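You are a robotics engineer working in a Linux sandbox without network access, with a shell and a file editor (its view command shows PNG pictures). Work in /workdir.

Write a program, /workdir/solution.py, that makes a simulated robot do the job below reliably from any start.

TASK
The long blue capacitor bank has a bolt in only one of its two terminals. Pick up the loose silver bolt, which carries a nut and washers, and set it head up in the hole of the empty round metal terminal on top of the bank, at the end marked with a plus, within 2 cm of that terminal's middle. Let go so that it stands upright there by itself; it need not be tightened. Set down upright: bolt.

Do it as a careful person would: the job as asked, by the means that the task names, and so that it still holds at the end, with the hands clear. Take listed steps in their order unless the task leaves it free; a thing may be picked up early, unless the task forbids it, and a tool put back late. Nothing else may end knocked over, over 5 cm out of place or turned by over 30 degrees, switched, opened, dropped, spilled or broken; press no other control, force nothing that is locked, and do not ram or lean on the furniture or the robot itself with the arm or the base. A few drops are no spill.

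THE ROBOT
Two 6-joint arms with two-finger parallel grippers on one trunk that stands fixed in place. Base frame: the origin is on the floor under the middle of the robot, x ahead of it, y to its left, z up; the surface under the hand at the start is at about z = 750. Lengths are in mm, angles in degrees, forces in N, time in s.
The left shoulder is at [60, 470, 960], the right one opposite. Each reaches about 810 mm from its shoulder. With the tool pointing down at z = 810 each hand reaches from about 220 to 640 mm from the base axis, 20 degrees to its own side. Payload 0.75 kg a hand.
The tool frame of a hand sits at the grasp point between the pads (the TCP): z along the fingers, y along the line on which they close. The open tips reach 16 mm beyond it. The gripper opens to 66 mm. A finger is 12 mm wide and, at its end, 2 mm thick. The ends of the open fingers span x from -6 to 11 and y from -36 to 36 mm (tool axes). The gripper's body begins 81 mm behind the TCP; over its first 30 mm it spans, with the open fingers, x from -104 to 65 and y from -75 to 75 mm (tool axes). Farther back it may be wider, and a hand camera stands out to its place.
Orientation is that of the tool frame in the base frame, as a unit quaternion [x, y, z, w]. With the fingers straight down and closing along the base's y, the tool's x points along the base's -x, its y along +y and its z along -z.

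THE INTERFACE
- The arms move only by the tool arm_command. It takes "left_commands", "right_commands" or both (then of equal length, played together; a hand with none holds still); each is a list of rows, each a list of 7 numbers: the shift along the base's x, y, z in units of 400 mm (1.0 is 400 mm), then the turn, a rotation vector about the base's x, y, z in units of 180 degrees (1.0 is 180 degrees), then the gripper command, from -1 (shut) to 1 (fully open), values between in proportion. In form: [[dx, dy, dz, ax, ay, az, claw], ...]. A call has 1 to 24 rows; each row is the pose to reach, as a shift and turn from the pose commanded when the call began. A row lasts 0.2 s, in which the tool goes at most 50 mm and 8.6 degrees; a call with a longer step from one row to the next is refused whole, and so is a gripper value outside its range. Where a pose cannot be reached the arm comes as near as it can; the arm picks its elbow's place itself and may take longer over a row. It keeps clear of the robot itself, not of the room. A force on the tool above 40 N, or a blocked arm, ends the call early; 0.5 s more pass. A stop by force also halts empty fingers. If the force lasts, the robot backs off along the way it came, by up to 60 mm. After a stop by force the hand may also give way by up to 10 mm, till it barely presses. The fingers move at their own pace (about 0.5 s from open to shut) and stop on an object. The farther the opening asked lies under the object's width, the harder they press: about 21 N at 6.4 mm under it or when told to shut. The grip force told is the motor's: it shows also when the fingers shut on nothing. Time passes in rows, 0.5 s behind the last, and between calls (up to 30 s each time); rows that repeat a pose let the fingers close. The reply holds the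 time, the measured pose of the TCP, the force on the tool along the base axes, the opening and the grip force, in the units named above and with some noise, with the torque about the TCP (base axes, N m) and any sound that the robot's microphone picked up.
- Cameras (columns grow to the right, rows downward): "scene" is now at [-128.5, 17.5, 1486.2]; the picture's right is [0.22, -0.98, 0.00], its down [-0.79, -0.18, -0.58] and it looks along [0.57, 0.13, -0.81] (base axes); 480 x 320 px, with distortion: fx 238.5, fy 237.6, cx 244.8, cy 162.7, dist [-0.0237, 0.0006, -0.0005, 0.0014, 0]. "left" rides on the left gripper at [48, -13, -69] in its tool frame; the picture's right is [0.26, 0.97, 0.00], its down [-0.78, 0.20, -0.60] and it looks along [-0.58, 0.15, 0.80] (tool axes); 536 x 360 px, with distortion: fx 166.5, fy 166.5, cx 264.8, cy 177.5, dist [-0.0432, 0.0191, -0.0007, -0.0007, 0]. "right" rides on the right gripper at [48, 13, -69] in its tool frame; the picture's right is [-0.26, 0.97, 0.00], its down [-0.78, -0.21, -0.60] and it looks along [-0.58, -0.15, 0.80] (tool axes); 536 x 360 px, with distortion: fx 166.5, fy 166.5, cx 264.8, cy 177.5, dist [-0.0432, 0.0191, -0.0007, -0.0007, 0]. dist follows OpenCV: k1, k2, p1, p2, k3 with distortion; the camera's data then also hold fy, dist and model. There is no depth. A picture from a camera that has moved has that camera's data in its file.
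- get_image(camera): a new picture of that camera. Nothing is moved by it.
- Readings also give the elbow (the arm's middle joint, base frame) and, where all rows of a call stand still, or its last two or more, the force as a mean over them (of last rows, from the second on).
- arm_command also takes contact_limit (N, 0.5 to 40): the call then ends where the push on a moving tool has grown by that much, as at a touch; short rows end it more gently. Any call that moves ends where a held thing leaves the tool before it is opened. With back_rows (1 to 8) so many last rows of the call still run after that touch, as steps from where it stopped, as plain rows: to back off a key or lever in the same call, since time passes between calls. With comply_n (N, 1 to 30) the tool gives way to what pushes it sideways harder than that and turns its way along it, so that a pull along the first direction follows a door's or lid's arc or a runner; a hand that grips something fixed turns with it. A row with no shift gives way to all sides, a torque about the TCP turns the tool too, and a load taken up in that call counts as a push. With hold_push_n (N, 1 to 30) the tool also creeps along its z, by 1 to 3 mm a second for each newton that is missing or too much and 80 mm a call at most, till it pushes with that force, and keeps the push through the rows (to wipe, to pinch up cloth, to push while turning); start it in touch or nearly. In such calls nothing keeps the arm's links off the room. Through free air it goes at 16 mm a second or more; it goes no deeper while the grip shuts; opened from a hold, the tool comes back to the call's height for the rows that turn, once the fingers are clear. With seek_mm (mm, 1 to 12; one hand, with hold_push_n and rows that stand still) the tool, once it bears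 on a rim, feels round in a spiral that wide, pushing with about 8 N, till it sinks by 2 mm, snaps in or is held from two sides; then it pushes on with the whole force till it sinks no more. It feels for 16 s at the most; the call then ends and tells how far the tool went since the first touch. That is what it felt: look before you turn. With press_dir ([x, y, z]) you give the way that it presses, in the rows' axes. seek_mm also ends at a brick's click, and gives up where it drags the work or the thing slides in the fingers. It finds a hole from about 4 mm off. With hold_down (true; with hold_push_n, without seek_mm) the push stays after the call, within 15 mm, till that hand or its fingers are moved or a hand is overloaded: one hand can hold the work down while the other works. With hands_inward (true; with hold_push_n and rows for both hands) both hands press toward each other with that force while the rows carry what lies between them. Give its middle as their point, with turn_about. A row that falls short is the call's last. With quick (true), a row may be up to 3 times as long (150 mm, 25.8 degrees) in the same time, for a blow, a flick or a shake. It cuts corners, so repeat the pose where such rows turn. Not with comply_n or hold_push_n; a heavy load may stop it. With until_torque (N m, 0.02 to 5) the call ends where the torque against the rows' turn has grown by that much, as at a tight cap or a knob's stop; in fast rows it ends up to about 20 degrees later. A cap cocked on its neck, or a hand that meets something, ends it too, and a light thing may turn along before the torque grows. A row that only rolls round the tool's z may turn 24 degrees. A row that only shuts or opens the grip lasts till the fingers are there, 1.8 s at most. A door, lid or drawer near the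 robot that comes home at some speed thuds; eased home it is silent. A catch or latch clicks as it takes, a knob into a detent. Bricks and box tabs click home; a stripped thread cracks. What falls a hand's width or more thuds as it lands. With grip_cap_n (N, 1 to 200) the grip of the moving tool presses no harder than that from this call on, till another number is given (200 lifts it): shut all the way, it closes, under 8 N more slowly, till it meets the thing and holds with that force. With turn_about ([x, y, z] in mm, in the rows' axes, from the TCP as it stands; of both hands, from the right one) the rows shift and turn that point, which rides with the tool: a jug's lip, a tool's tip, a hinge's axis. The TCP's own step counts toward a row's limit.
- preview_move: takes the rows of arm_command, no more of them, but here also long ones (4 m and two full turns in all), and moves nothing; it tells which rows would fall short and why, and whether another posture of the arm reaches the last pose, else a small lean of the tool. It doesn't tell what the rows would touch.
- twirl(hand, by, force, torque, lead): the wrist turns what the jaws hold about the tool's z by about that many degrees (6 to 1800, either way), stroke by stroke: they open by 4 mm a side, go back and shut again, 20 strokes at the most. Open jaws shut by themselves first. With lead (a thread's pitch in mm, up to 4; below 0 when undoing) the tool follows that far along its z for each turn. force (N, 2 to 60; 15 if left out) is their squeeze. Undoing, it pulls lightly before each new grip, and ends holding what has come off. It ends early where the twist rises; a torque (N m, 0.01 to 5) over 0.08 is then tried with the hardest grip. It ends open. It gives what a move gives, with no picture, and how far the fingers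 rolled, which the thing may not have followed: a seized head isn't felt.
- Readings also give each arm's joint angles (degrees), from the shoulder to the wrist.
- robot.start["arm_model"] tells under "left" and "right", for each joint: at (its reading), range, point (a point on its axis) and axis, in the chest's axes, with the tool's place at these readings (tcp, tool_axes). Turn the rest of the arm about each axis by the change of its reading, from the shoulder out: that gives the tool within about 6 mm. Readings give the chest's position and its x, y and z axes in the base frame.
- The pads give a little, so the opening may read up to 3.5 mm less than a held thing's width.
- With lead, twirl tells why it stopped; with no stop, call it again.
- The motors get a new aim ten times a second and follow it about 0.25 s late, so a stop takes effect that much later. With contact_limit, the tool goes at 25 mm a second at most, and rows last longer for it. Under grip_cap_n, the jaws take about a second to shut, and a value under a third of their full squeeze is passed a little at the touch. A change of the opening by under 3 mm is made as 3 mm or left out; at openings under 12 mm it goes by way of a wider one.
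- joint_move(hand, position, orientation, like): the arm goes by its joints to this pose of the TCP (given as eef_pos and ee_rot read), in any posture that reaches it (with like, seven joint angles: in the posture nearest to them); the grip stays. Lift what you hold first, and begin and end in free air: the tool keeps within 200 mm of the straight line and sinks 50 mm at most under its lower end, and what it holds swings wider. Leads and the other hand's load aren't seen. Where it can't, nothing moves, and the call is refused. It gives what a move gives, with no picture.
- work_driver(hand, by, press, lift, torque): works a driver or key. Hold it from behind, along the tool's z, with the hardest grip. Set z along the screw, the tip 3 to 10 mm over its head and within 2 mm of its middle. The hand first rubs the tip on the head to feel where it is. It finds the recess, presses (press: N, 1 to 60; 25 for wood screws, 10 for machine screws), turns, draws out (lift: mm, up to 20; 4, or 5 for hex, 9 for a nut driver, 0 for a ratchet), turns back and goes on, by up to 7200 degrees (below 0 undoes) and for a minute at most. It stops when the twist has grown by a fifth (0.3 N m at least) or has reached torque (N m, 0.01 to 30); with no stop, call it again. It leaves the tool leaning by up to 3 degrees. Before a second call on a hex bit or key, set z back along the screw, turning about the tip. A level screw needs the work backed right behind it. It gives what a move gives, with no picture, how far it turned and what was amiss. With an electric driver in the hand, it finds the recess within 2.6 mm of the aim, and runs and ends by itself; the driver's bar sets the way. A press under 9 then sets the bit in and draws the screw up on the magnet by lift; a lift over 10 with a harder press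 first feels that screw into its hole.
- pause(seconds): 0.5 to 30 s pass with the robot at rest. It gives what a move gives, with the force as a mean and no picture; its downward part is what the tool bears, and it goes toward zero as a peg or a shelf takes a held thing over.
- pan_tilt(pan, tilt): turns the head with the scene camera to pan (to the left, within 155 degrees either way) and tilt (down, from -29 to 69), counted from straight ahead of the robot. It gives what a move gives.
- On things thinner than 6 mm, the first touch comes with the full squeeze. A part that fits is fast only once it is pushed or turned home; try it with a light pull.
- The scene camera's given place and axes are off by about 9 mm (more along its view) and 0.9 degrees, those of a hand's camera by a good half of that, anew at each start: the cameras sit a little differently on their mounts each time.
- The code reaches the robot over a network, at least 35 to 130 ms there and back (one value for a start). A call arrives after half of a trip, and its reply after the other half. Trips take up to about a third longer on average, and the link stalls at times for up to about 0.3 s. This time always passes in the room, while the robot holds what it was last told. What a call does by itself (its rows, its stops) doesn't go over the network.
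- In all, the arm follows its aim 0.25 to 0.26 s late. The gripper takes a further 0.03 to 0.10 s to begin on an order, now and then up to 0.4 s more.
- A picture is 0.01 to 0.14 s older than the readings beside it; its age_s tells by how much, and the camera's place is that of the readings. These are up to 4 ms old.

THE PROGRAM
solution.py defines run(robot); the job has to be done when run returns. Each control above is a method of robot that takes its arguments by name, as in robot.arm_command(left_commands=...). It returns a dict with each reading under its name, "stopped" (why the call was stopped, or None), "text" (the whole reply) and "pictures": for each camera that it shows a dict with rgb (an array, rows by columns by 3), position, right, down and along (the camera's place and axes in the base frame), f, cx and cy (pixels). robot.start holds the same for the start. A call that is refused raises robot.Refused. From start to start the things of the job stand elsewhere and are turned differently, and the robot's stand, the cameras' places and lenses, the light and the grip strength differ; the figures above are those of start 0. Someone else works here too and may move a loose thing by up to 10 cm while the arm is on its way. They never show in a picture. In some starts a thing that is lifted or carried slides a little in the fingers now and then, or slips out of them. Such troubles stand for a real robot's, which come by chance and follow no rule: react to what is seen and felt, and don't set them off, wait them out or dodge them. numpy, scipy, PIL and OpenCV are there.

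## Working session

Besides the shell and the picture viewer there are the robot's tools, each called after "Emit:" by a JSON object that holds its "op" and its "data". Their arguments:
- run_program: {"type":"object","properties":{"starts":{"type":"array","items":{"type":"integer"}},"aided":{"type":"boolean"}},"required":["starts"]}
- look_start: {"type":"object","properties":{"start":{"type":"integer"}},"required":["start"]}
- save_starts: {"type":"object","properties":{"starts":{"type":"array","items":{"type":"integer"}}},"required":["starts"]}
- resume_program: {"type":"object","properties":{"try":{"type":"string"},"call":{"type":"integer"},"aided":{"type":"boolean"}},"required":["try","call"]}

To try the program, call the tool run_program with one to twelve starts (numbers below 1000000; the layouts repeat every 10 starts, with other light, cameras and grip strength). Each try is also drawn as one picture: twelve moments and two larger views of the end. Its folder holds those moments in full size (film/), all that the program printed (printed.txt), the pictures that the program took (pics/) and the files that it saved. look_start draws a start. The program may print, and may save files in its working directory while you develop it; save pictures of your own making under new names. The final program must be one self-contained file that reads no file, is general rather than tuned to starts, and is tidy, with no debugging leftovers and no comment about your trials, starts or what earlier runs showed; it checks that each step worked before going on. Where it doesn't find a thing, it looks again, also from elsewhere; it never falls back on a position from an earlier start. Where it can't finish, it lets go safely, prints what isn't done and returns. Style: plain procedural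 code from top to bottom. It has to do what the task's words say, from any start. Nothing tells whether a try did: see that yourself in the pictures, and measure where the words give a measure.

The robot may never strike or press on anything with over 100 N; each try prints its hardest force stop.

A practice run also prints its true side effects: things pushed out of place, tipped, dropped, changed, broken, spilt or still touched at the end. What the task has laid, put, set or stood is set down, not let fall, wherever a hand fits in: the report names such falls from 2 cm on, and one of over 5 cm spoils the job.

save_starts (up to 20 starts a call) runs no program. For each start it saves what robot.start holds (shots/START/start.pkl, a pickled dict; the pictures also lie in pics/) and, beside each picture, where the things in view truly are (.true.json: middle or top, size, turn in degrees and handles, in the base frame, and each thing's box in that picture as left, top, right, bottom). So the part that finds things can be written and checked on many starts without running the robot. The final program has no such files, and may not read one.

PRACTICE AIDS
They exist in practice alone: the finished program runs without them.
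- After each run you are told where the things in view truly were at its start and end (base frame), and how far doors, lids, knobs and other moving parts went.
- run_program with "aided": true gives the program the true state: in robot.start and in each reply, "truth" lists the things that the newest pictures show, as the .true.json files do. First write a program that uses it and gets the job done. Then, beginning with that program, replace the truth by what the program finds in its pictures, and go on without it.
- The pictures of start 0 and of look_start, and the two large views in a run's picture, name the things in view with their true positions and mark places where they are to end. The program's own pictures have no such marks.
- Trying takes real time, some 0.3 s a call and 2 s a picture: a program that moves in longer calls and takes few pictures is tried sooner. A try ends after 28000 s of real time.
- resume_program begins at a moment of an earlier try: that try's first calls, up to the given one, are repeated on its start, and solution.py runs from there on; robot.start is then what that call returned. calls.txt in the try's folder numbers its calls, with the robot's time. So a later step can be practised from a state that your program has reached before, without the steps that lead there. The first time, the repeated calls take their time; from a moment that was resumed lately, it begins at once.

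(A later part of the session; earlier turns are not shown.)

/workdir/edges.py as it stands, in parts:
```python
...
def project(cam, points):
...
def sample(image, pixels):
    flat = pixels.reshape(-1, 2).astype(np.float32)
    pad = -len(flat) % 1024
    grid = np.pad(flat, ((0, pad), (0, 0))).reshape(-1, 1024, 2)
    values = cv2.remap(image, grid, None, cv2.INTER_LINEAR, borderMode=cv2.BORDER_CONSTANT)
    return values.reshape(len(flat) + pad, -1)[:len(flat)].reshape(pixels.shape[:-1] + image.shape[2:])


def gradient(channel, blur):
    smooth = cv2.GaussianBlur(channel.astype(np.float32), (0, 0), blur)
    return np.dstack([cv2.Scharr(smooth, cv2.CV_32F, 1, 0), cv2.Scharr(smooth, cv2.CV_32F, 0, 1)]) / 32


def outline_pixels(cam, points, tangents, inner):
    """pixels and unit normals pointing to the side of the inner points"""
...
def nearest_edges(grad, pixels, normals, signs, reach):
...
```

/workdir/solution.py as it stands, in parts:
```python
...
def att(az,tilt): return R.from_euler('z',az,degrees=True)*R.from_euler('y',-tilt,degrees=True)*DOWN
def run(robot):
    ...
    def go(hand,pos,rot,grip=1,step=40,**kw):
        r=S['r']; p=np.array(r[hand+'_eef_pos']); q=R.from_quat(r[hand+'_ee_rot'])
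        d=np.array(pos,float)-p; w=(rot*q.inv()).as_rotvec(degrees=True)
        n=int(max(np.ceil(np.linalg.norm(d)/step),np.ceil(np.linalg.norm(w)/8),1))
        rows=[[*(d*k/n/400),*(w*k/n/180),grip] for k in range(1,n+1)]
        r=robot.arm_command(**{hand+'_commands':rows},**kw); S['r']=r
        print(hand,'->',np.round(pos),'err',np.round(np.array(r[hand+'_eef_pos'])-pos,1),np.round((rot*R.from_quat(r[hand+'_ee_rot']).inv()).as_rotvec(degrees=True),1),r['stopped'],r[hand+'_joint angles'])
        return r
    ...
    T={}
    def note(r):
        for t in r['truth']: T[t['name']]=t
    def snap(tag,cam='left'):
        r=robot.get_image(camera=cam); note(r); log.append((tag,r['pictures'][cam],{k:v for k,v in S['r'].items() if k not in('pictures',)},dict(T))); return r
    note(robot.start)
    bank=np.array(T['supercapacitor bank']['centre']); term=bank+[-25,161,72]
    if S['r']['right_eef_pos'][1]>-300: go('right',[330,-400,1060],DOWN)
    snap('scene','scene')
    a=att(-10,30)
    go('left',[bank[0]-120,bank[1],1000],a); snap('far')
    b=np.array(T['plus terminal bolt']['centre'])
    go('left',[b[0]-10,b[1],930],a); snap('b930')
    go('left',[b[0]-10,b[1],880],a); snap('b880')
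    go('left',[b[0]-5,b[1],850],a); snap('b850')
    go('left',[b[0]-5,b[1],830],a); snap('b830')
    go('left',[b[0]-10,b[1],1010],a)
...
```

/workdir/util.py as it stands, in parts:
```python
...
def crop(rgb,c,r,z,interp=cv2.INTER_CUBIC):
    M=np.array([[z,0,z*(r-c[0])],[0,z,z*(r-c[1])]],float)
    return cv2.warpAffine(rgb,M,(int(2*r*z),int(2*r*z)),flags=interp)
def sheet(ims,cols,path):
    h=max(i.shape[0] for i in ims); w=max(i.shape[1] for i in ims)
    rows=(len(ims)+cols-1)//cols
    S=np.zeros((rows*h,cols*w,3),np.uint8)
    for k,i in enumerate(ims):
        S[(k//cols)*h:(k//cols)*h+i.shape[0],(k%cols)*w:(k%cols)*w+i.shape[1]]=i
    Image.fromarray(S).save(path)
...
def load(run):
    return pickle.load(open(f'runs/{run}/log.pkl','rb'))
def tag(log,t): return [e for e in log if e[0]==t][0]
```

View /workdir/z.png

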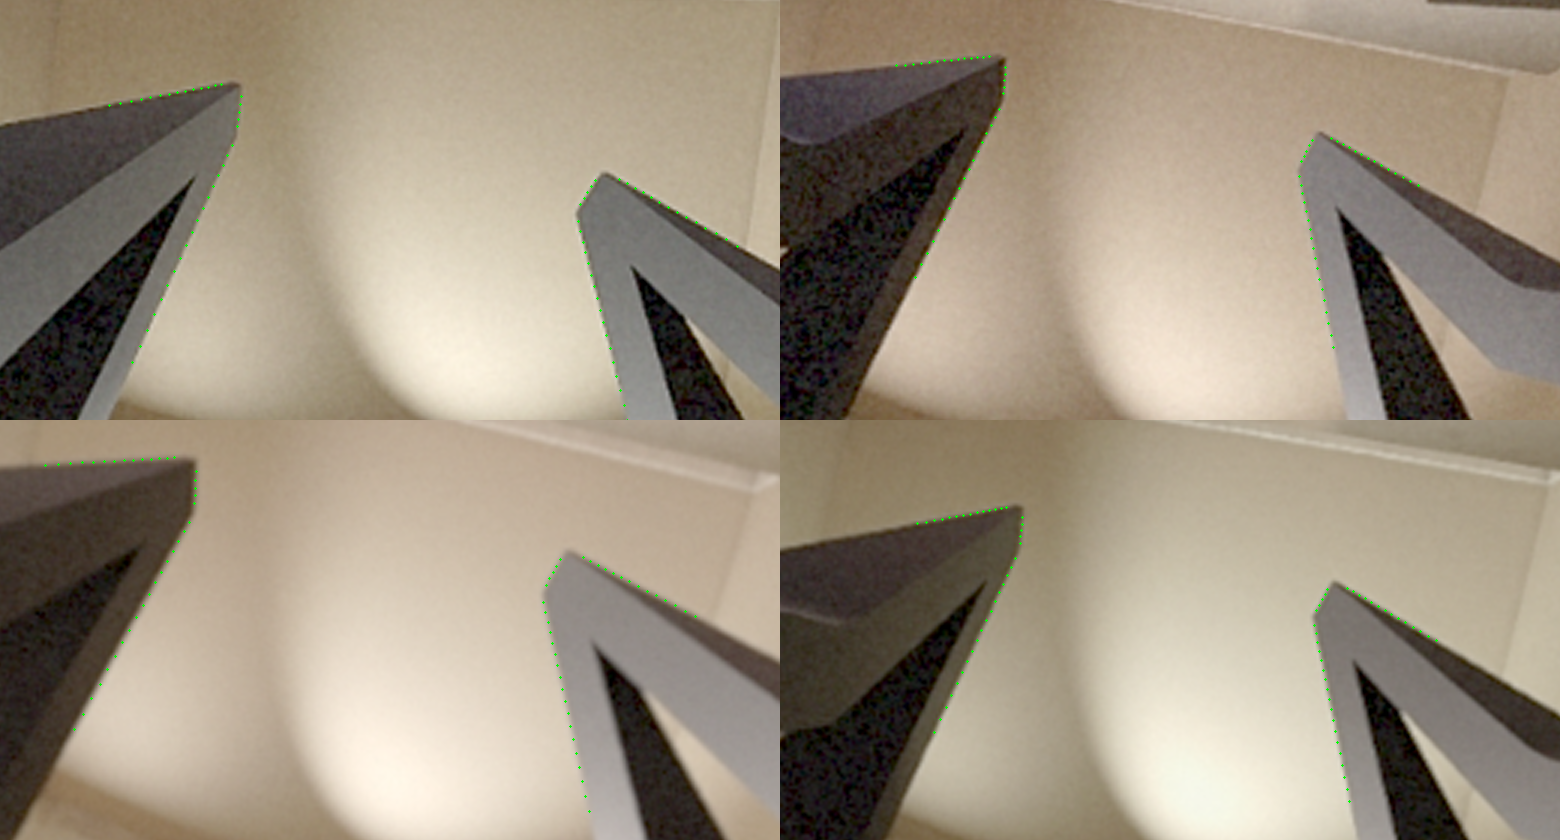

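```bash
cd /workdir; cat > dev.py <<'E'
from edges import *
import util, pickle
np.set_printoptions(precision=2,suppress=True,linewidth=200)
P0,A0,FG,FQ=pickle.load(open('fba.pkl','rb'))
def worldcam(e,q):
    c=e[1]; r=e[2]; Rt=Rotation.from_quat(r['left_ee_rot']).as_matrix()
    A=Rt@Rotation.from_rotvec(q[3:],degrees=True).as_matrix()@A0
    return dict(c,position=r['left_eef_pos']+Rt@(P0+q[:3]+[2.5,0,0]),right=A[:,0],down=A[:,1],along=A[:,2])
def ring(c,Rm,r,h,n=48,a0=0,a1=360):
    a=np.radians(np.linspace(a0,a1,n,endpoint=False)); 
    p=np.stack([r*np.cos(a),r*np.sin(a),h+0*a],1); t=np.stack([-np.sin(a),np.cos(a),0*a],1); i=p*[0.5,0.5,1]
    return c+p@Rm.T,t@Rm.T,c+i@Rm.T
def tiltm(t): return Rotation.from_rotvec([t[0],t[1],0],degrees=True).as_matrix()
def overlay(c,px,cen,r,z,col=(0,255,0)):
    im=util.crop(c['rgb'],cen,r,z)
    for u in px: cv2.circle(im,(int(round(z*(u[0]-cen[0]+r))),int(round(z*(u[1]-cen[1]+r)))),1,col,-1)
    return im
E
cat > tfit.py <<'E'
from dev import *
ims=[]
for i in range(10):
  L=util.load(f'004_start{i}'); out=[]
  for t in ('t130','t80','t50'):
    e=util.tag(L,t); c=worldcam(e,FQ[i]); T=np.array(e[3]['supercapacitor bank']['centre'])+[-25,161,72]
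    rgb=c['rgb'].astype(np.float32); ch=rgb[...,0]
    gr=gradient(ch,1.5); gn=gr/(np.linalg.norm(gr,axis=2,keepdims=True)+4)
    grid=np.stack(np.meshgrid(np.arange(-40,40,1.),np.arange(-40,40,1.),[-12,0,12],indexing='ij'),-1).reshape(-1,3)+T
    p,tn,inn=ring(np.zeros(3),np.eye(3),12,0,24); px,nr=outline_pixels(c,p+grid[:,None],tn,inn+grid[:,None])
    x=np.r_[grid[(sample(gn,px)*nr).sum(-1).mean(-1).argmax()],0,0,4.3]
    gr=gradient(ch,0.7)
    def mod(x):
        a=ring(x[:3],tiltm(x[3:5]),12,0); b=ring(x[:3],tiltm(x[3:5]),x[5],0,24); return [np.vstack(k) for k in zip(a,b)]
    sg=np.r_[np.ones(48),-np.ones(24)]
    for reach in (3,2,2,1.5):
        px,nr=outline_pixels(c,*mod(x)); ed,pk=nearest_edges(gr,px,nr,sg,reach); w=pk/(pk+8); w[48:]*=0.3
        s=least_squares(lambda x:np.r_[w*((project(c,mod(x)[0])-ed)*nr).sum(1),x[3:5]*0.01],x,loss='cauchy',f_scale=0.3); x=s.x
    d=np.linalg.norm(x[:3]-c['position']); d0=np.linalg.norm(T-c['position'])
    out.append(f"{x[:3]-T} tilt {x[3:5]} rh {x[5]:.2f} R {12*d0/d:.2f}")
    if t=='t50': ims.append(overlay(c,project(c,mod(x)[0]),project(c,x[:3]),25,6))
  print(i,' | '.join(out))
util.sheet(ims,5,'z.png')
E
python3 tfit.py
```

```text
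0 [ 13.66  13.33 -18.63] tilt [4.36 0.39] rh 4.53 R 10.60 | [ 14.75   9.91 -14.51] tilt [ 4.33 -0.37] rh 4.33 R 10.46 | [15.43  8.27 -9.61] tilt [ 5.29 -1.22] rh 4.07 R 10.24
1 [  8.39  -1.63 -22.69] tilt [-1.7  2.9] rh 4.65 R 10.72 | [ 11.19   0.34 -17.16] tilt [-1.4   0.96] rh 4.45 R 10.60 | [ 12.02   2.57 -10.73] tilt [-0.16  0.56] rh 4.27 R 10.53
2 [ 23.14  -2.76 -15.12] tilt [ 1.44 -1.78] rh 4.61 R 10.79 | [ 21.06  -6.13 -11.24] tilt [ 1.71 -2.97] rh 4.50 R 10.68 | [17.74 -8.48 -6.42] tilt [ 2.95 -4.48] rh 4.40 R 10.71
3 [ 17.7  -20.09 -14.81] tilt [-2.97 -2.27] rh 4.77 R 10.96 | [ 13.43 -19.98 -10.37] tilt [-2.6  -3.78] rh 4.53 R 10.94 | [  8.58 -18.9   -5.52] tilt [-4.21 -5.49] rh 4.53 R 11.25
4 [ 24.76   6.8  -18.94] tilt [ 1.83 -1.63] rh 4.66 R 10.53 | [ 23.95   3.98 -12.31] tilt [ 1.93 -2.18] rh 4.44 R 10.41 | [21.75  2.92 -6.69] tilt [ 3.2  -2.21] rh 4.02 R 10.30
5 [  5.36  -0.12 -23.17] tilt [-1.69  3.54] rh 4.50 R 10.72 | [  8.35   2.64 -17.75] tilt [-1.7   2.57] rh 4.36 R 10.61 | [  9.57   5.08 -12.74] tilt [0.1  1.52] rh 4.04 R 10.45
6 [ 16.15   1.21 -16.45] tilt [-0.23 -0.12] rh 4.55 R 10.83 | [ 14.9   -1.7  -12.87] tilt [ 0.83 -1.11] rh 4.39 R 10.65 | [13.73 -2.53 -8.28] tilt [ 1.64 -1.42] rh 4.17 R 10.61
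7 [ 17.89   0.46 -17.83] tilt [ 0.04 -0.27] rh 4.59 R 10.76 | [ 17.41  -1.36 -12.84] tilt [ 0.58 -1.27] rh 4.38 R 10.58 | [16.3  -1.34 -7.74] tilt [ 1.08 -1.61] rh 4.13 R 10.52
8 [ 16.8    5.49 -19.45] tilt [1.4  0.52] rh 4.74 R 10.69 | [ 17.72   2.9  -13.78] tilt [ 2.18 -0.66] rh 4.45 R 10.57 | [18.03  1.28 -9.09] tilt [ 2.1  -1.06] rh 4.22 R 10.38
9 [  5.02 -18.32 -23.3 ] tilt [-6.24  0.99] rh 4.72 R 10.81 | [  5.1  -14.33 -16.4 ] tilt [-4.8   0.59] rh 4.67 R 10.86 | [  3.21 -10.08 -11.43] tilt [-2.75 -0.76] rh 4.66 R 11.12
```

View /workdir/z.png

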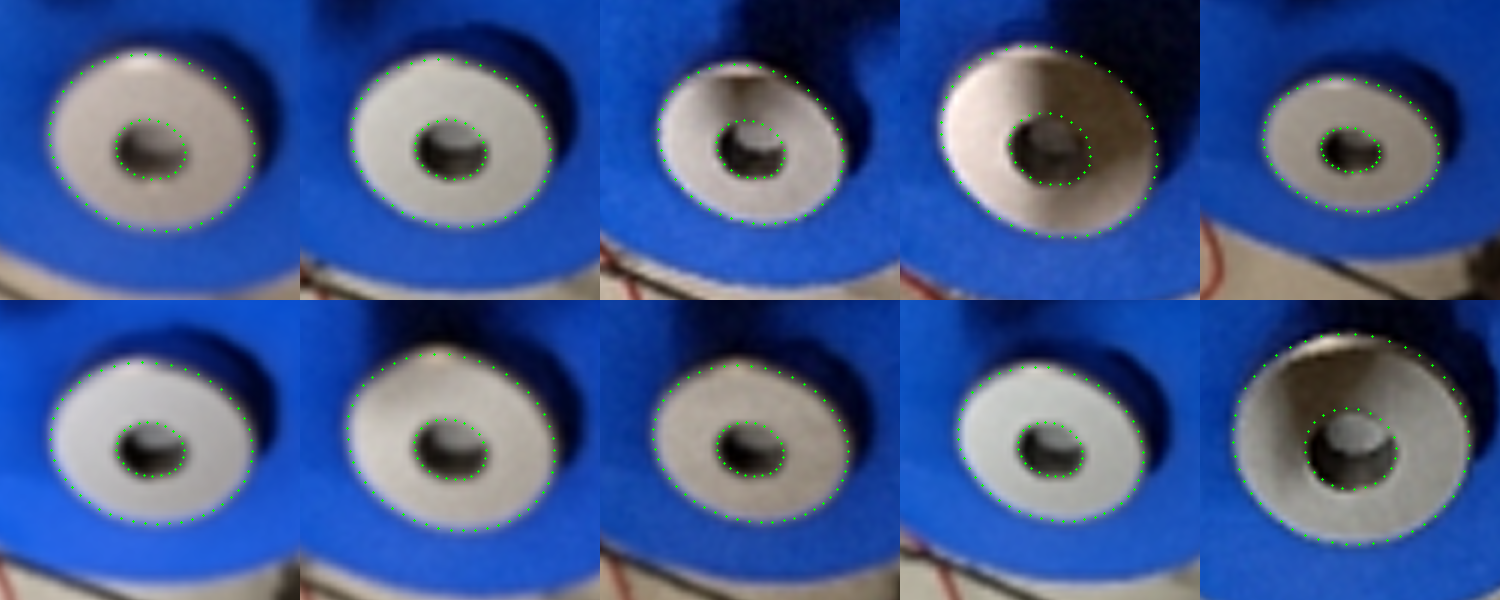

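```bash
cd /workdir; cat > z.py <<'E'
from dev import *
ims=[]
for i,t,cen in ((9,'b830',None),(9,'b850',None),(3,'b830',None)):
    L=util.load(f'004_start{i}'); e=util.tag(L,t); c=e[1]
    u=project(c,np.array(e[3]['plus terminal bolt']['centre']))+({9:[8,-26],3:[-38,-8]}[i])
    ims.append(util.crop(util.gam(c['rgb'],0.6),u,52,7)[:,130:-130])
util.sheet(ims,3,'z.png')
E
python3 z.py
```

```text
(no output)
```

View /workdir/z.png

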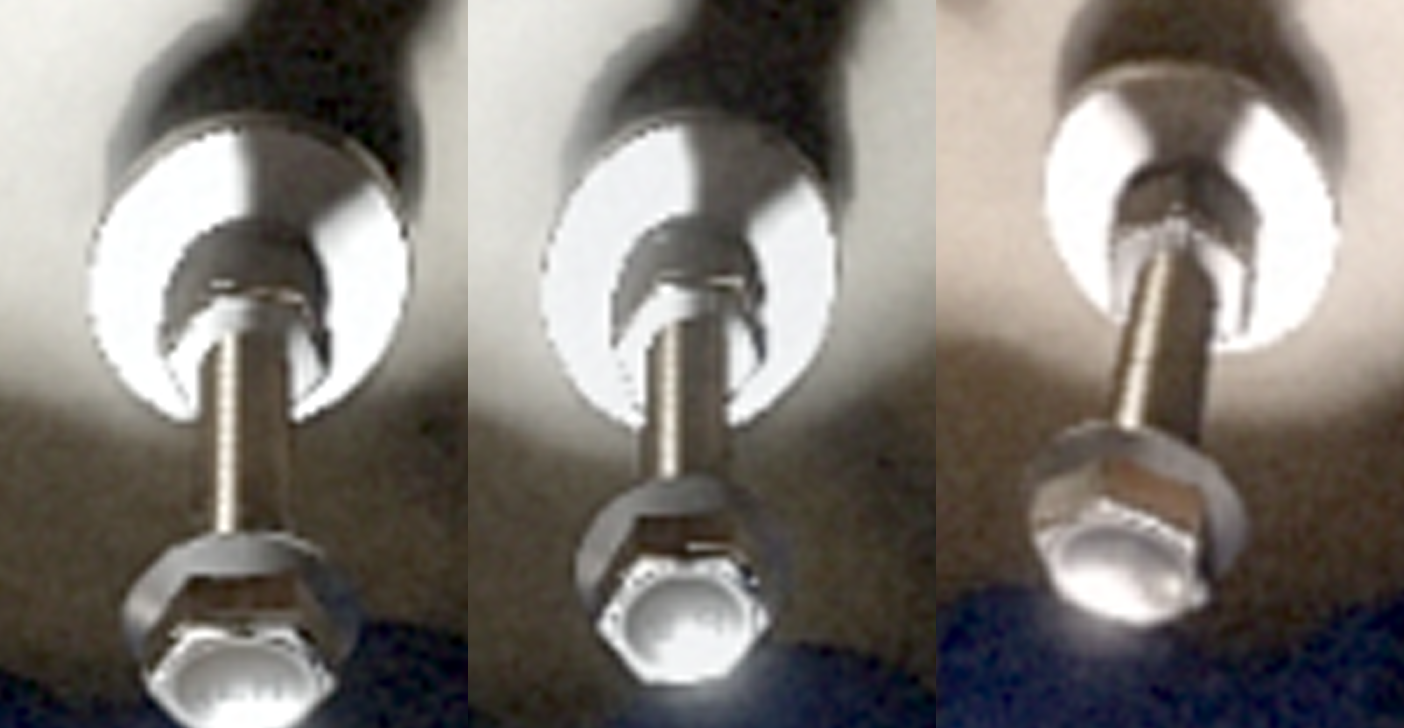

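```bash
cd /workdir; cat > bfit.py <<'E'
from dev import *
from scipy.ndimage import maximum_filter
def hexa(c,Rm,af,h,yaw):
    P=[];T=[]
    for k in range(6):
        a=np.radians(yaw+60*k); n=np.array([np.cos(a),np.sin(a),0]); t=np.array([-n[1],n[0],0])
        for s in (-2,-0.7,0.7,2): P.append(n*af/2+t*s+[0,0,h]); T.append(t)
    P=np.array(P); return c+P@Rm.T,np.array(T)@Rm.T,c+(P*[.5,.5,1])@Rm.T
def mod(c,x,g):
    Rm=tiltm(x[3:5]); tip=x[:3]; ax=Rm[:,2]
    v=c['position']-tip; v-=ax*(v@ax); v/=np.linalg.norm(v); Rv=np.stack([v,np.cross(ax,v),ax],1)
    parts=[ring(tip,Rv,g[0],9.5,20,35,150),ring(tip,Rv,g[0],9.5,20,-144,-29),hexa(tip,Rm,g[1],g[2],x[5]),ring(tip,Rv,9,g[3],16,-100,112)]
    h=np.linspace(20,30,5)[:,None]
    for s in (-1,1): parts.append((tip+h*ax+s*g[4]*Rv[:,1],np.tile(ax,(5,1)),tip+h*ax))
    return [np.vstack(k) for k in zip(*parts)]
sg=np.r_[np.ones(64),np.zeros(16),-np.ones(10)]
g=np.array([15,13,52,45,4.]); V=[]
for i in range(10):
  L=util.load(f'004_start{i}')
  for t in ('b930','b880','b850','b830'):
    if i in (4,6,7) and t in('b830','b850'): continue
    e=util.tag(L,t); c=worldcam(e,FQ[i]); T=np.array(e[3]['plus terminal bolt']['centre'])-[0,0,26]
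    ch=c['rgb'].astype(np.float32).mean(2)
    gr=gradient(ch,1.3); gn=gr/(np.linalg.norm(gr,axis=2,keepdims=True)+4)
    grid=np.stack(np.meshgrid(np.arange(-40,40,1.),np.arange(-40,40,1.),[-10,0,10],indexing='ij'),-1)+T
    def smap(r,h):
        p,tn,inn=ring(np.zeros(3),np.eye(3),r,h,24); px,nr=outline_pixels(c,p+grid[...,None,:],tn,inn+grid[...,None,:]); return (sample(gn,px)*nr).sum(-1).mean(-1)
    W=smap(15,9.5);H=smap(6.8,52); S=W+maximum_filter(H,(15,15,1)); k=np.unravel_index(S.argmax(),S.shape)
    Hm=np.where((np.abs(grid-grid[k])<=[7,7,0]).all(-1),H,-1); kh=np.unravel_index(Hm.argmax(),S.shape)
    d=(grid[kh]-grid[k])/42.5
    x=np.r_[grid[k]-9.5*d,np.degrees(-d[1]),np.degrees(d[0]),0]
    gr=gradient(ch,0.7); gn=gr/(np.linalg.norm(gr,axis=2,keepdims=True)+10)
    sc=[]
    for y in range(0,60,5):
        px,nr=outline_pixels(c,*hexa(x[:3],tiltm(x[3:5]),13,52,y)); sc.append((sample(gn,px)*nr).sum())
    x[5]=5*np.argmax(sc); V.append([i,t,c,T,gr,x,None,e[3]['plus terminal bolt']['yaw']])
def resid(v,x,g):
    ed,nr,w=v[6]; return w*((project(v[2],mod(v[2],x,g)[0])-ed)*nr).sum(1)
for it,reach in enumerate((3,2,2,1.5,1.5)):
    for v in V:
        px,nr=outline_pixels(v[2],*mod(v[2],v[5],g)); ed,pk=nearest_edges(v[4],px,nr,sg,reach); v[6]=(ed,nr,pk/(pk+8))
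    # joint Gauss-Newton with Schur complement
    for _ in range(4):
        Hs=np.zeros((5,5));bs=np.zeros(5);st=[]
        for v in V:
            r=resid(v,v[5],g); w=1/np.sqrt(1+(r/0.3)**2)
            Jx=np.stack([(resid(v,v[5]+1e-3*k,g)-r)/1e-3 for k in np.eye(6)],1)*w[:,None]; Jg=np.stack([(resid(v,v[5],g+1e-3*k)-r)/1e-3 for k in np.eye(5)],1)*w[:,None]
            Hi=np.linalg.inv(Jx.T@Jx+1e-5*np.eye(6)); B=Jx.T@Jg; bx=Jx.T@(r*w)
            Hs+=Jg.T@Jg-B.T@Hi@B; bs+=Jg.T@(r*w)-B.T@Hi@bx; st.append((Hi,B,bx))
        Hs[2,2]+=1e4
        dg=-np.linalg.solve(Hs,bs); g=g+dg
        for v,(Hi,B,bx) in zip(V,st): v[5]=v[5]-Hi@(bx+B@dg)
    print(g)
ims=[]
for v in V:
    i,t,c,T,gr,x,_,yaw=v
    print(i,t,x[:3]-T,x[3:5],round((x[5]-yaw)%60),'scale %.3f'%(np.linalg.norm(x[:3]-c['position'])/np.linalg.norm(T-c['position'])))
    if t=='b880': ims.append(overlay(c,project(c,mod(c,x,g)[0]),project(c,x[:3]+[0,0,26]),36,4))
util.sheet(ims,5,'z.png')
E
python3 bfit.py
```

```text
[14.04 12.94 52.   46.36  3.85]
[13.92 12.76 52.   46.67  3.81]
[13.89 12.71 52.   46.74  3.8 ]
[13.88 12.69 52.   46.78  3.8 ]
[13.87 12.67 52.   46.8   3.79]
0 b930 [11.88 17.28 -1.44] [ 4.4  -1.84] 37 scale 1.031
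0 b880 [12.68 15.71 -0.99] [ 4.47 -2.36] 38 scale 1.035
0 b850 [13.5  13.35 -1.85] [ 4.38 -2.47] 37 scale 1.059
0 b830 [11.9  11.31 -0.74] [4.05 1.92] 35 scale 1.058
1 b930 [-1.1   3.92 -3.15] [-0.76  1.34] 47 scale 1.011
1 b880 [ 0.58  3.88 -2.72] [-0.64  1.19] 46 scale 1.014
1 b850 [ 2.32  4.25 -2.2 ] [-0.85  0.8 ] 45 scale 1.019
1 b830 [ 2.87  4.51 -1.62] [-0.88  0.44] 45 scale 1.021
2 b930 [ 9.08 -7.43  4.7 ] [ 0.36 -2.9 ] 41 scale 0.997
2 b880 [ 5.67 -9.38  3.19] [ 0.35 -2.56] 39 scale 1.001
2 b850 [  3.28 -10.07   3.47] [ 0.17 -2.64] 41 scale 0.995
2 b830 [  2.15 -10.52   2.86] [ 0.16 -2.99] 38 scale 0.996
3 b930 [ -3.89 -26.61   3.79] [-3.81 -1.59] 41 scale 0.988
3 b880 [ -7.92 -24.18   3.78] [-3.76 -1.19] 41 scale 0.973
3 b850 [ -9.53 -22.59   3.25] [-3.88 -0.87] 41 scale 0.968
3 b830 [-11.02 -21.55   3.67] [-3.88 -0.86] 43 scale 0.954
4 b930 [14.4   5.69  0.28] [ 0.98 -2.18] 42 scale 1.025
4 b880 [12.48  3.66  0.65] [ 0.86 -2.26] 44 scale 1.029
5 b930 [-1.5   5.92 -5.75] [-0.76  2.12] 41 scale 1.021
5 b880 [-0.16  6.86 -5.19] [-0.63  2.09] 45 scale 1.026
5 b850 [ 2.06  8.01 -4.02] [-0.62  1.43] 46 scale 1.030
5 b830 [ 2.84  8.46 -3.76] [-0.77  1.25] 44 scale 1.035
6 b930 [ 6.14 -1.34 -0.6 ] [ 0.49 -1.2 ] 40 scale 1.013
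6 b880 [ 4.6  -0.93  0.5 ] [ 0.69 -1.47] 41 scale 1.009
7 b930 [ 7.67  0.89 -0.34] [ 0.29 -1.36] 43 scale 1.015
7 b880 [ 7.18  0.21 -1.35] [ 0.22 -1.42] 42 scale 1.024
8 b930 [7.3  4.81 0.89] [ 0.99 -0.51] 43 scale 1.009
8 b880 [6.83 3.58 2.44] [ 1.09 -0.93] 41 scale 1.005
8 b850 [5.97 2.77 2.72] [ 1.19 -1.11] 43 scale 1.004
8 b830 [6.35 2.17 2.1 ] [ 1.18 -1.08] 44 scale 1.012
9 b930 [ -1.66 -15.07  -5.53] [ -2.15 -11.03] 47 scale 1.018
9 b880 [-11.75 -11.59  -4.23] [-4.16  2.31] 46 scale 0.993
9 b850 [-10.74  -8.87  -3.38] [-4.23  2.29] 45 scale 0.984
9 b830 [-10.57  -7.11  -3.08] [-4.26  2.39] 45 scale 0.975
```

View /workdir/z.png

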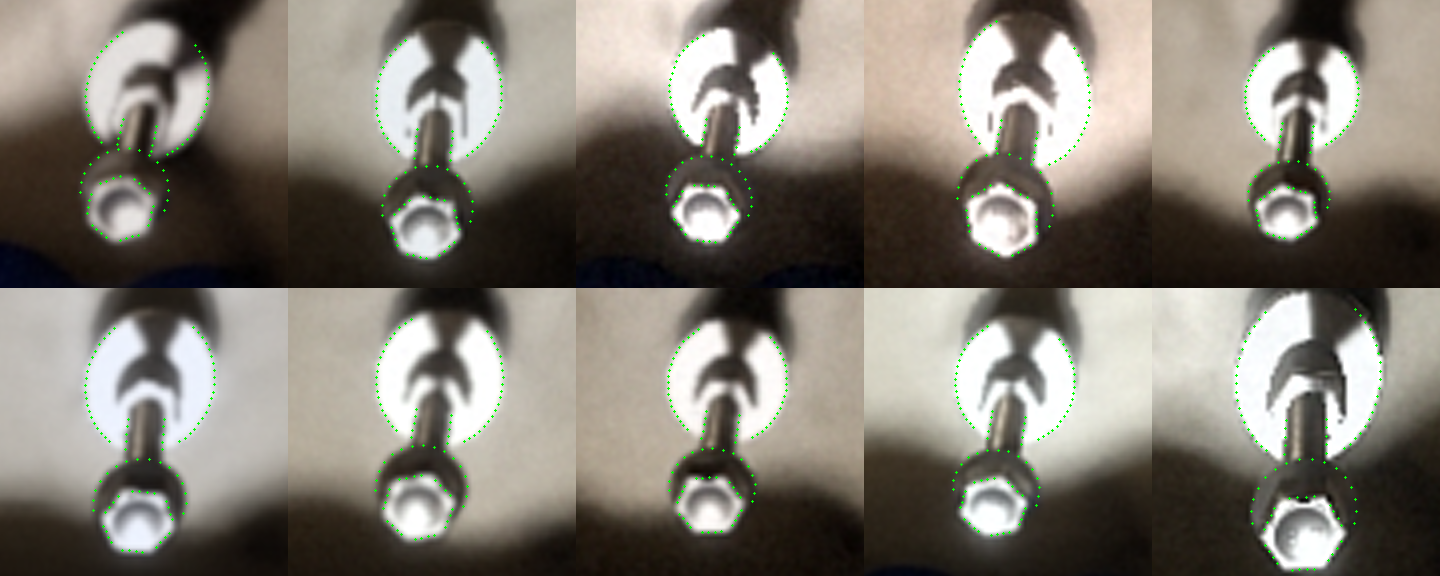

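```bash
cd /workdir; python3 - <<'E'
s=open('solution.py').read()
i=s.index("    snap('scene','scene')")
s=s[:i]+'''    a=att(0,15)
    go('left',term+[0,0,130],a)
    go('left',term+[0,0,80],a)
    go('left',term+[0,0,55],a); snap('s')
    steps=[]
    for ax,seq in ((0,[1]*6+[-1]*10+[1]*8),(1,[1]*8+[-1]*14+[1]*10),(2,[-1]*4+[2]*12+[-2]*12)):
        for k,d in enumerate(seq):
            row=[0]*6+[1]; row[ax]=d/400
            S['r']=r=robot.arm_command(left_commands=[row]); steps.append((ax,d,{k:v for k,v in r.items() if k.startswith('left')}))
            if k%3==2: snap(len(steps)-1)
    pickle.dump(log,open('log.pkl','wb')); pickle.dump(steps,open('steps.pkl','wb'))
'''
s=s.replace("        print(hand,'->'","        0 and print(hand,'->'")
open('solution.py','w').write(s)
E
```

```text
(no output)
```

Emit:
{"op": "run_program", "data": {"starts": [1], "aided": true}}

```text
start 1: the program ran to its end; ended at 77 s after 116 calls; force stops 0; side effects: none; picture: runs/005_start1/film.png
truly, at the start (base frame, mm): plus terminal bolt middle [302.0, -20.0, 776.0], turned -111.0 degrees; supercapacitor bank middle [385.0, 49.0, 821.0], turned -82.0 degrees; minus terminal bolt middle [409.0, -117.0, 919.0], turned -82.0 degrees; minus terminal nut middle [409.0, -117.0, 900.0], turned to 90.0 degrees (shut 0.0, open 12470.0); minus terminal washer middle [409.0, -117.0, 894.0], slid to -0.0 (shut 0.0, open 43.0); fan rotor middle [296.0, 428.0, 858.0], turned to -0.0 degrees (shut 0.0, open 360.0); plus terminal washer middle [302.0, -20.0, 758.0], slid to -0.2 (shut 0.0, open 27.0); hand fan middle [296.0, 428.0, 831.0], turned 51.0 degrees; pliers handle middle [317.0, -197.0, 756.0], turned to 5.0 degrees (shut 0.0, open 34.0);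 pliers middle [338.0, -199.0, 756.0], turned 81.0 degrees; red tape marker middle [405.0, 369.0, 776.0], turned -91.0 degrees; adapter plus wire middle [419.0, 392.0, 779.0]; red-flagged bare wire end middle [441.0, 422.0, 779.0], turned -90.0 degrees; power adapter middle [536.0, 322.0, 791.0], turned -115.0 degrees; adapter plus wire middle [402.0, 322.0, 759.0]; power strip middle [477.0, 374.0, 766.0], turned -115.0 degrees
truly, at the end (base frame, mm): supercapacitor bank middle [385.0, 49.0, 821.0], turned -82.0 degrees; taped splice middle [424.0, 273.0, 755.0], turned -90.0 degrees; adapter plus wire middle [402.0, 322.0, 759.0]; adapter plus wire middle [464.0, 140.0, 754.0]; red tape marker middle [405.0, 369.0, 776.0], turned -91.0 degrees; red clip lead middle [501.0, 140.0, 758.0]; tied hank of adapter cord middle [514.0, 175.0, 758.0], turned -90.0 degrees; adapter cord middle [538.0, 238.0, 771.0]; fan rotor middle [296.0, 428.0, 858.0], turned to -0.0 degrees (shut 0.0, open 360.0); adapter plus wire middle [419.0, 392.0, 779.0]; power adapter middle [536.0, 322.0, 791.0], turned -115.0 degrees; hand fan middle [296.0, 428.0, 831.0], turned 51.0 degrees; fan button middle [310.0, 417.0, 792.0], slid to -0.0 (shut 0.0, open 2.0); adapter minus wire middle [480.0, 66.0, 752.0]; power strip middle [477.0, 374.0, 766.0], turned -115.0 degrees; red-flagged bare wire end middle [441.0, 422.0, 779.0], turned -90.0 degrees
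truly, parts that move: minus terminal nut turns from 0 (shut) to 12470 (open) degrees: 90 at the start, 90 to 90 on the way, 90 at the end; minus terminal washer slides from 0 (shut) to 43 (open) mm: -0 at the start, -0 to -0 on the way, -0 at the end; fan rotor turns from 0 (shut) to 360 (open) degrees: -0 at the start, -0 to -0 on the way, -0 at the end; plus terminal washer slides from 0 (shut) to 27 (open) mm: -0.2 at the start, -0.2 to -0.2 on the way, -0.2 at the end; pliers handle turns from 0 (shut) to 34 (open) degrees: 5 at the start, 5 to 5 on the way, 5 at the end; black alligator clip lever turns from 0 (shut) to 38 (open) degrees: -0 at the start, -0 to -0 on the way, -0 at the end; red alligator clip lever turns from 0 (shut) to 38 (open) degrees: -0 at the start, -0 to -0 on the way, -0 at the end; fan button slides from 0 (shut) to 2 (open) mm: -0 at the start, -0 to -0 on the way, -0 at the end
```

```bash
cd /workdir; cat > z.py <<'E'
from dev import *
L=util.load('005_start1'); st=pickle.load(open('runs/005_start1/steps.pkl','rb'))
V={}
x=None
for e in L:
    c=worldcam(e,FQ[1]); T=np.array(e[3]['supercapacitor bank']['centre'])+[-25,161,72]
    ch=c['rgb'][...,0].astype(np.float32)
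    gr=gradient(ch,1.5); gn=gr/(np.linalg.norm(gr,axis=2,keepdims=True)+4)
    grid=np.stack(np.meshgrid(np.arange(-30,30,1.),np.arange(-30,30,1.),[0],indexing='ij'),-1).reshape(-1,3)+T
    p,tn,inn=ring(np.zeros(3),np.eye(3),11,0,24); px,nr=outline_pixels(c,p+grid[:,None],tn,inn+grid[:,None])
    x=np.r_[grid[(sample(gn,px)*nr).sum(-1).mean(-1).argmax()],0,0]
    gr=gradient(ch,0.7); mod=lambda x:ring(x[:3],tiltm(x[3:5]),11,0)
    for reach in (3,2,2,1.5):
        px,nr=outline_pixels(c,*mod(x)); ed,pk=nearest_edges(gr,px,nr,np.ones(48),reach); w=pk/(pk+8)
        x=least_squares(lambda x:np.r_[w*((project(c,mod(x)[0])-ed)*nr).sum(1),x[3:5]*0.01],x,loss='cauchy',f_scale=0.3).x
    V[e[0]]=x-np.r_[T,0,0]
p0=np.array(L[0][2]['left_eef_pos']); j0=np.array(L[0][2]['left_joint angles']); cmd=np.zeros(3)
np.set_printoptions(precision=1)
for k,(ax,d,r) in enumerate(st):
    cmd[ax]+=d
    if k%3==2 or k in V: print(cmd,np.array(r['left_eef_pos'])-p0,np.delete(np.array(r['left_joint angles'])-j0,2),r['left_force'],V.get(k,''))
E
python3 z.py
```

```text
[3. 0. 0.] [ 1.5  1.5 -5.3] [-0.3  0.8  0.   0.  -0.2  0. ] [-8.3, 7.3, 0.6] [ 4.2 -1.6 -3.9 -1.   0.5]
[6. 0. 0.] [ 4.1  3.  -6.8] [-0.8  1.1 -0.1  0.  -0.3 -0.5] [-9.7, 7.9, -1.0] [ 4.1 -1.7 -3.3 -0.6  1.4]
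[3. 0. 0.] [ 4.5  2.7 -6.6] [-0.8  1.1 -0.2  0.  -0.3 -0.5] [-1.9, 2.4, 2.5] [ 4.2 -1.7 -3.8 -1.1  0.9]
[0. 0. 0.] [ 3.   1.8 -7.4] [-0.5  1.1  0.   0.  -0.4 -0.1] [6.8, -4.7, 4.7] [ 4.3 -1.6 -3.4 -0.8  1. ]
[-3.  0.  0.] [ 0.   1.1 -9.6] [-0.1  1.1  0.4 -0.1 -0.5  0.3] [8.5, -6.7, 2.3] [ 4.3 -1.3 -3.6 -1.2  1.2]
[-2.  0.  0.] [-1.   1.  -9.9] [ 0.   1.1  0.5 -0.1 -0.6  0.5] [2.2, -3.5, 1.3] [ 4.1 -1.1 -3.5 -0.9  1. ]
[1. 0. 0.] [ 0.   1.7 -9.6] [-0.2  1.1  0.4 -0.1 -0.6  0.2] [-6.8, 6.3, -3.7] [ 3.9 -1.3 -3.6 -0.8  1. ]
[4. 0. 0.] [ 2.2  2.6 -9. ] [-0.5  1.1  0.3 -0.1 -0.5 -0.1] [-10.5, 9.2, -2.7] [ 4.4 -1.3 -4.  -0.7  0.8]
[4. 3. 0.] [ 4.   3.9 -8.3] [-0.8  1.2  0.2 -0.1 -0.6 -0.5] [-2.0, 0.8, -0.5] [ 4.3 -1.6 -3.7 -0.6  1.1]
[4. 6. 0.] [ 5.8  6.2 -8.5] [-1.2  1.2  0.2 -0.1 -0.6 -0.9] [4.6, -7.0, 3.2] [ 4.6 -1.7 -3.7 -0.8  0.4]
[4. 7. 0.] [ 5.5  7.6 -9.5] [-1.4  1.1  0.4  0.  -0.7 -1.1] [6.1, -7.2, 2.4] [ 4.3 -1.9 -3.1 -0.8  1.3]
[4. 4. 0.] [ 5.5  7.6 -9.5] [-1.4  1.1  0.5  0.  -0.7 -1.1] [-2.1, 3.2, -1.8] [ 4.3 -1.7 -3.1 -1.   1.3]
[4. 1. 0.] [ 4.5  5.7 -9.5] [-1.1  1.1  0.4  0.  -0.7 -0.8] [-6.5, 9.6, -4.2] [ 4.4 -1.6 -4.  -0.7  1. ]
[ 4. -2.  0.] [ 4.9  2.  -6.8] [-0.8  1.2 -0.2  0.  -0.6 -0.5] [-9.9, 11.9, -2.6] [ 3.7 -1.9 -2.9 -0.7  1. ]
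[ 4. -5.  0.] [ 4.7 -1.  -7.2] [-0.4  1.5 -0.6  0.  -0.5 -0.1] [-9.2, 11.5, -3.7] [ 3.9 -1.6 -3.6 -0.8  1.3]
[ 4. -4.  0.] [ 4.9 -2.  -6.8] [-0.3  1.7 -0.8  0.  -0.4  0. ] [-4.6, 5.8, -1.0] [ 4.  -1.3 -3.8 -0.6  1.1]
[ 4. -1.  0.] [ 5.  -1.9 -7. ] [-0.3  1.7 -0.8  0.  -0.4  0. ] [1.0, -2.8, 2.6] [ 4.1 -1.3 -3.9 -1.   1.1]
[4. 2. 0.] [ 6.5  1.6 -8.2] [-0.9  1.7 -0.6  0.  -0.4 -0.6] [5.2, -6.7, 3.3] [ 4.2 -1.7 -3.4 -0.8  1.1]
[ 4.  4. -1.] [  6.6   3.8 -10.1] [-1.1  1.7 -0.2  0.  -0.7 -0.8] [7.4, -7.6, 3.8] 
[ 4.  4. -3.] [  6.1   4.  -11.7] [-1.1  1.7  0.2  0.  -1.1 -0.8] [5.6, -7.1, 4.2] [ 4.2 -1.8 -3.  -0.8  1.5]
[ 4.  4. -4.] [  6.2   3.9 -12.1] [-1.1  1.6  0.3  0.  -1.3 -0.8] [5.9, -7.4, 4.0] 
[4. 4. 0.] [  5.6   4.6 -12.4] [-1.1  1.6  0.3  0.  -1.1 -0.8] [3.2, -2.9, -1.8] [ 4.4 -1.7 -3.5 -0.8  1. ]
[4. 4. 2.] [  5.    5.7 -12.4] [-1.1  1.6  0.3  0.  -0.8 -0.8] [1.0, -1.1, -3.3] 
[4. 4. 6.] [  4.    6.6 -10.9] [-1.1  1.6  0.   0.   0.1 -0.9] [-2.7, 1.6, -8.4] [ 4.1 -1.8 -2.9 -0.7  1.6]
[4. 4. 8.] [  4.1   7.1 -10.2] [-1.1  1.6 -0.1  0.1  0.4 -1. ] [-2.3, 1.6, -8.7] 
[ 4.  4. 12.] [ 3.9  7.2 -8.2] [-1.2  1.5 -0.6  0.2  1.2 -1.3] [0.6, 0.6, -10.5] [ 4.4 -1.7 -3.6 -1.1  1.4]
[ 4.  4. 14.] [ 3.9  7.  -6.9] [-1.2  1.5 -0.8  0.2  1.5 -1.4] [-1.5, -1.1, -10.7] 
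[ 4.  4. 18.] [ 4.5  6.9 -2.6] [-1.2  1.3 -1.4  0.3  2.2 -1.6] [-0.1, -0.7, -9.7] [ 4.  -1.9 -3.5 -0.7  1.3]
[ 4.  4. 20.] [ 4.7  6.9 -0.9] [-1.2  1.1 -1.5  0.4  2.5 -1.6] [1.1, -2.1, -9.2] 
[ 4.  4. 16.] [5.2 6.1 0.3] [-1.2  1.  -1.6  0.4  2.3 -1.7] [4.2, -3.4, -2.1] [ 4.1 -1.9 -3.7 -0.9  1.1]
[ 4.  4. 14.] [5.9 5.3 0.4] [-1.2  1.  -1.6  0.4  2.  -1.7] [6.3, -7.2, -0.1] 
[ 4.  4. 10.] [6.7 4.3 0.1] [-1.2  1.  -1.4  0.4  1.4 -1.6] [7.4, -8.4, 2.8] [ 3.8 -2.  -3.2 -1.3  2. ]
[4. 4. 8.] [ 6.7  3.7 -0.3] [-1.2  1.  -1.3  0.4  1.1 -1.5] [6.6, -7.5, 3.2] 
[4. 4. 4.] [ 6.7  3.8 -2.8] [-1.2  1.  -0.8  0.3  0.3 -1.3] [5.6, -5.7, 4.7] [ 4.  -2.1 -3.6 -0.6  1.2]
[4. 4. 2.] [ 6.2  4.1 -4.6] [-1.2  1.  -0.4  0.2 -0.2 -1.2] [5.1, -5.7, 5.4] 
[ 4.  4. -2.] [ 6.3  4.3 -6.7] [-1.2  1.   0.1  0.1 -0.9 -1. ] [4.4, -3.4, 6.2] [ 4.2 -1.8 -3.7 -1.   1.2]
[ 4.  4. -4.] [ 6.2  4.4 -7.8] [-1.2  1.   0.3  0.1 -1.3 -1. ] [2.8, -3.4, 5.3] 
```

```bash
cd /workdir; cat > solution.py <<'E'
import numpy as np, pickle
from scipy.spatial.transform import Rotation as R
DOWN=R.from_quat([0,1,0,0])
def att(az,tilt): return R.from_euler('z',az,degrees=True)*R.from_euler('y',-tilt,degrees=True)*DOWN
def run(robot):
    r=robot.start; out=[]
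    if r['right_eef_pos'][1]>-300: robot.arm_command(right_commands=[[0,-k*0.1,0,0,0,0,1] for k in range(1,10)])
    p=np.array(r['left_eef_pos']); q=R.from_quat(r['left_ee_rot'])
    rng=np.random.default_rng(1)
    for base in ([330,210,1020],[270,20,990]):
      for k in range(9):
        pos=np.array(base)+rng.uniform(-22,22,3); rot=R.from_rotvec(rng.uniform(-5,5,3),degrees=True)*att(0,15)
        d=pos-p; w=(rot*q.inv()).as_rotvec(degrees=True)
        n=int(max(np.ceil(np.linalg.norm(d)/30),np.ceil(np.linalg.norm(w)/6),1))
        rs=[robot.arm_command(left_commands=[[*(d*k/n/400),*(w*k/n/180),1] for k in range(1,n+1)])]
        p,q=pos,rot
        for t in (0.5,0.5,2): rs.append(robot.pause(seconds=t))
        out.append((p,q.as_quat(),[{k:v for k,v in x.items() if k.startswith('left') or k=='clock'} for x in rs]))
    pickle.dump((robot.start['arm_model'],out),open('steps.pkl','wb'))
E
```

```text
(no output)
```

Emit:
{"op": "run_program", "data": {"starts": [3,15], "aided": true}}

```text
start 3: the program ran to its end; ended at 107 s after 72 calls; force stops 0; side effects: none; picture: runs/006_start3/film.png
truly, at the start (base frame, mm): supercapacitor bank middle [385.0, 99.0, 821.0], turned -82.0 degrees; fan rotor middle [296.0, 478.0, 858.0], turned to -0.0 degrees (shut 0.0, open 360.0); spanner middle [320.0, -450.0, 754.0], turned -82.0 degrees; load resistor middle [430.0, -380.0, 757.0], turned -78.0 degrees; hand fan middle [296.0, 478.0, 831.0], turned 51.0 degrees; marker pen middle [420.0, -590.0, 759.0], turned 7.0 degrees; red tape marker middle [405.0, 419.0, 776.0], turned -91.0 degrees; adapter plus wire middle [419.0, 442.0, 779.0]; test lamp middle [550.0, -400.0, 771.0], turned -98.0 degrees; power adapter middle [536.0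, 372.0, 791.0], turned -115.0 degrees; ceramic fuse middle [560.0, -497.0, 753.0], turned -105.0 degrees; adapter plus wire middle [402.0, 372.0, 759.0]; pen middle [400.0, -660.0, 755.0], turned -6.0 degrees; power strip middle [477.0, 424.0, 766.0], turned -115.0 degrees; taped splice middle [424.0, 323.0, 755.0], turned -90.0 degrees; fan stand middle [296.0, 478.0, 763.0], turned 51.0 degrees
truly, at the end (base frame, mm): supercapacitor bank middle [385.0, 99.0, 821.0], turned -82.0 degrees; minus terminal bolt middle [409.0, -67.0, 919.0], turned -82.0 degrees; plus terminal washer middle [304.0, 30.0, 758.0], slid to -0.2 (shut 0.0, open 27.0); spanner middle [320.0, -450.0, 754.0], turned -82.0 degrees; pliers handle middle [317.0, -147.0, 756.0], turned to 5.0 degrees (shut 0.0, open 34.0); load resistor middle [430.0, -380.0, 757.0], turned -78.0 degrees; pliers middle [338.0, -149.0, 756.0], turned 81.0 degrees; marker pen middle [420.0, -590.0, 759.0], turned 7.0 degrees; glass fuse middle [520.0, -485.0, 753.0], turned -65.0 degrees; adapter minus wire middle [480.0, 116.0, 752.0]; black meter lead middle [516.0, 72.0, 762.0]; red meter lead middle [518.0, 93.0, 764.0]; test lamp middle [550.0, -400.0, 771.0], turned -98.0 degrees; adapter plus wire middle [464.0, 190.0, 754.0]; ceramic fuse middle [560.0, -497.0, 753.0], turned -105.0 degrees; red banana plug middle [554.0, 1.0, 783.0], turned -97.0 degrees
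truly, parts that move: fan rotor turns from 0 (shut) to 360 (open) degrees: -0 at the start, -0 to -0 on the way, -0 at the end; red alligator clip lever turns from 0 (shut) to 38 (open) degrees: -0 at the start, -0 to -0 on the way, -0 at the end; plus terminal washer slides from 0 (shut) to 27 (open) mm: -0.2 at the start, -0.2 to -0.2 on the way, -0.2 at the end; pliers handle turns from 0 (shut) to 34 (open) degrees: 5 at the start, 5 to 5 on the way, 5 at the end; black alligator clip lever turns from 0 (shut) to 38 (open) degrees: -0 at the start, -0 to -0 on the way, -0 at the end

start 15: the program ran to its end; ended at 106 s after 73 calls; force stops 0; side effects: none; picture: runs/006_start15/film.png
truly, at the start (base frame, mm): plus terminal bolt middle [340.0, -26.0, 776.0], turned 77.0 degrees; supercapacitor bank middle [435.0, 49.0, 821.0], turned -82.0 degrees; minus terminal bolt middle [459.0, -117.0, 919.0], turned -82.0 degrees; minus terminal nut middle [459.0, -117.0, 900.0], turned to 90.0 degrees (shut 0.0, open 12470.0); minus terminal washer middle [459.0, -117.0, 894.0], slid to -0.0 (shut 0.0, open 43.0); plus terminal nut middle [340.0, -26.0, 765.0], turned to 90.0 degrees (shut 0.0, open 7862.0); plus terminal washer middle [340.0, -26.0, 758.0], slid to -0.2 (shut 0.0, open 27.0); pliers handle middle [367.0, -197.0, 756.0], turned to 5.0 degrees (shut 0.0, open 34.0); pliers middle [388.0, -199.0, 756.0], turned 81.0 degrees; fan rotor middle [346.0, 428.0, 858.0], turned to -0.0 degrees (shut 0.0, open 360.0); hand fan middle [346.0, 428.0, 831.0], turned 51.0 degrees; black alligator clip lever middle [452.0, -260.0, 756.0], turned to -0.0 degrees (shut 0.0, open 38.0); black alligator clip middle [459.0, -257.0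, 756.0], turned 138.0 degrees; adapter minus wire middle [530.0, 66.0, 752.0]; adapter plus wire middle [452.0, 322.0, 759.0]; red meter lead middle [568.0, 43.0, 764.0]
truly, at the end (base frame, mm): plus terminal bolt middle [340.0, -26.0, 776.0], turned 77.0 degrees; supercapacitor bank middle [435.0, 49.0, 821.0], turned -82.0 degrees; minus terminal bolt middle [459.0, -117.0, 919.0], turned -82.0 degrees; plus terminal nut middle [340.0, -26.0, 765.0], turned to 90.0 degrees (shut 0.0, open 7862.0); minus terminal nut middle [459.0, -117.0, 900.0], turned to 90.0 degrees (shut 0.0, open 12470.0); plus terminal washer middle [340.0, -26.0, 758.0], slid to -0.2 (shut 0.0, open 27.0); minus terminal washer middle [459.0, -117.0, 894.0], slid to -0.0 (shut 0.0, open 43.0); spanner middle [370.0, -500.0, 754.0], turned -82.0 degrees; pliers handle middle [367.0, -197.0, 756.0], turned to 5.0 degrees (shut 0.0, open 34.0); pliers middle [388.0, -199.0, 756.0], turned 81.0 degrees; adapter minus wire middle [530.0, 66.0, 752.0]; adapter plus wire middle [514.0, 140.0, 754.0]; load resistor middle [480.0, -430.0, 757.0], turned -78.0 degrees; red meter lead middle [568.0, 43.0, 764.0]; black alligator clip lever middle [452.0, -260.0, 756.0], turned to -0.0 degrees (shut 0.0, open 38.0); red clip lead middle [551.0, 140.0, 758.0]
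truly, parts that move: minus terminal nut turns from 0 (shut) to 12470 (open) degrees: 90 at the start, 90 to 90 on the way, 90 at the end; minus terminal washer slides from 0 (shut) to 43 (open) mm: -0 at the start, -0 to -0 on the way, -0 at the end; plus terminal nut turns from 0 (shut) to 7862 (open) degrees: 90 at the start, 90 to 90 on the way, 90 at the end; plus terminal washer slides from 0 (shut) to 27 (open) mm: -0.2 at the start, -0.2 to -0.2 on the way, -0.2 at the end; pliers handle turns from 0 (shut) to 34 (open) degrees: 5 at the start, 5 to 5 on the way, 5 at the end; fan rotor turns from 0 (shut) to 360 (open) degrees: -0 at the start, -0 to -0 on the way, -0 at the end; black alligator clip lever turns from 0 (shut) to 38 (open) degrees: -0 at the start, -0 to -0 on the way, -0 at the end
```

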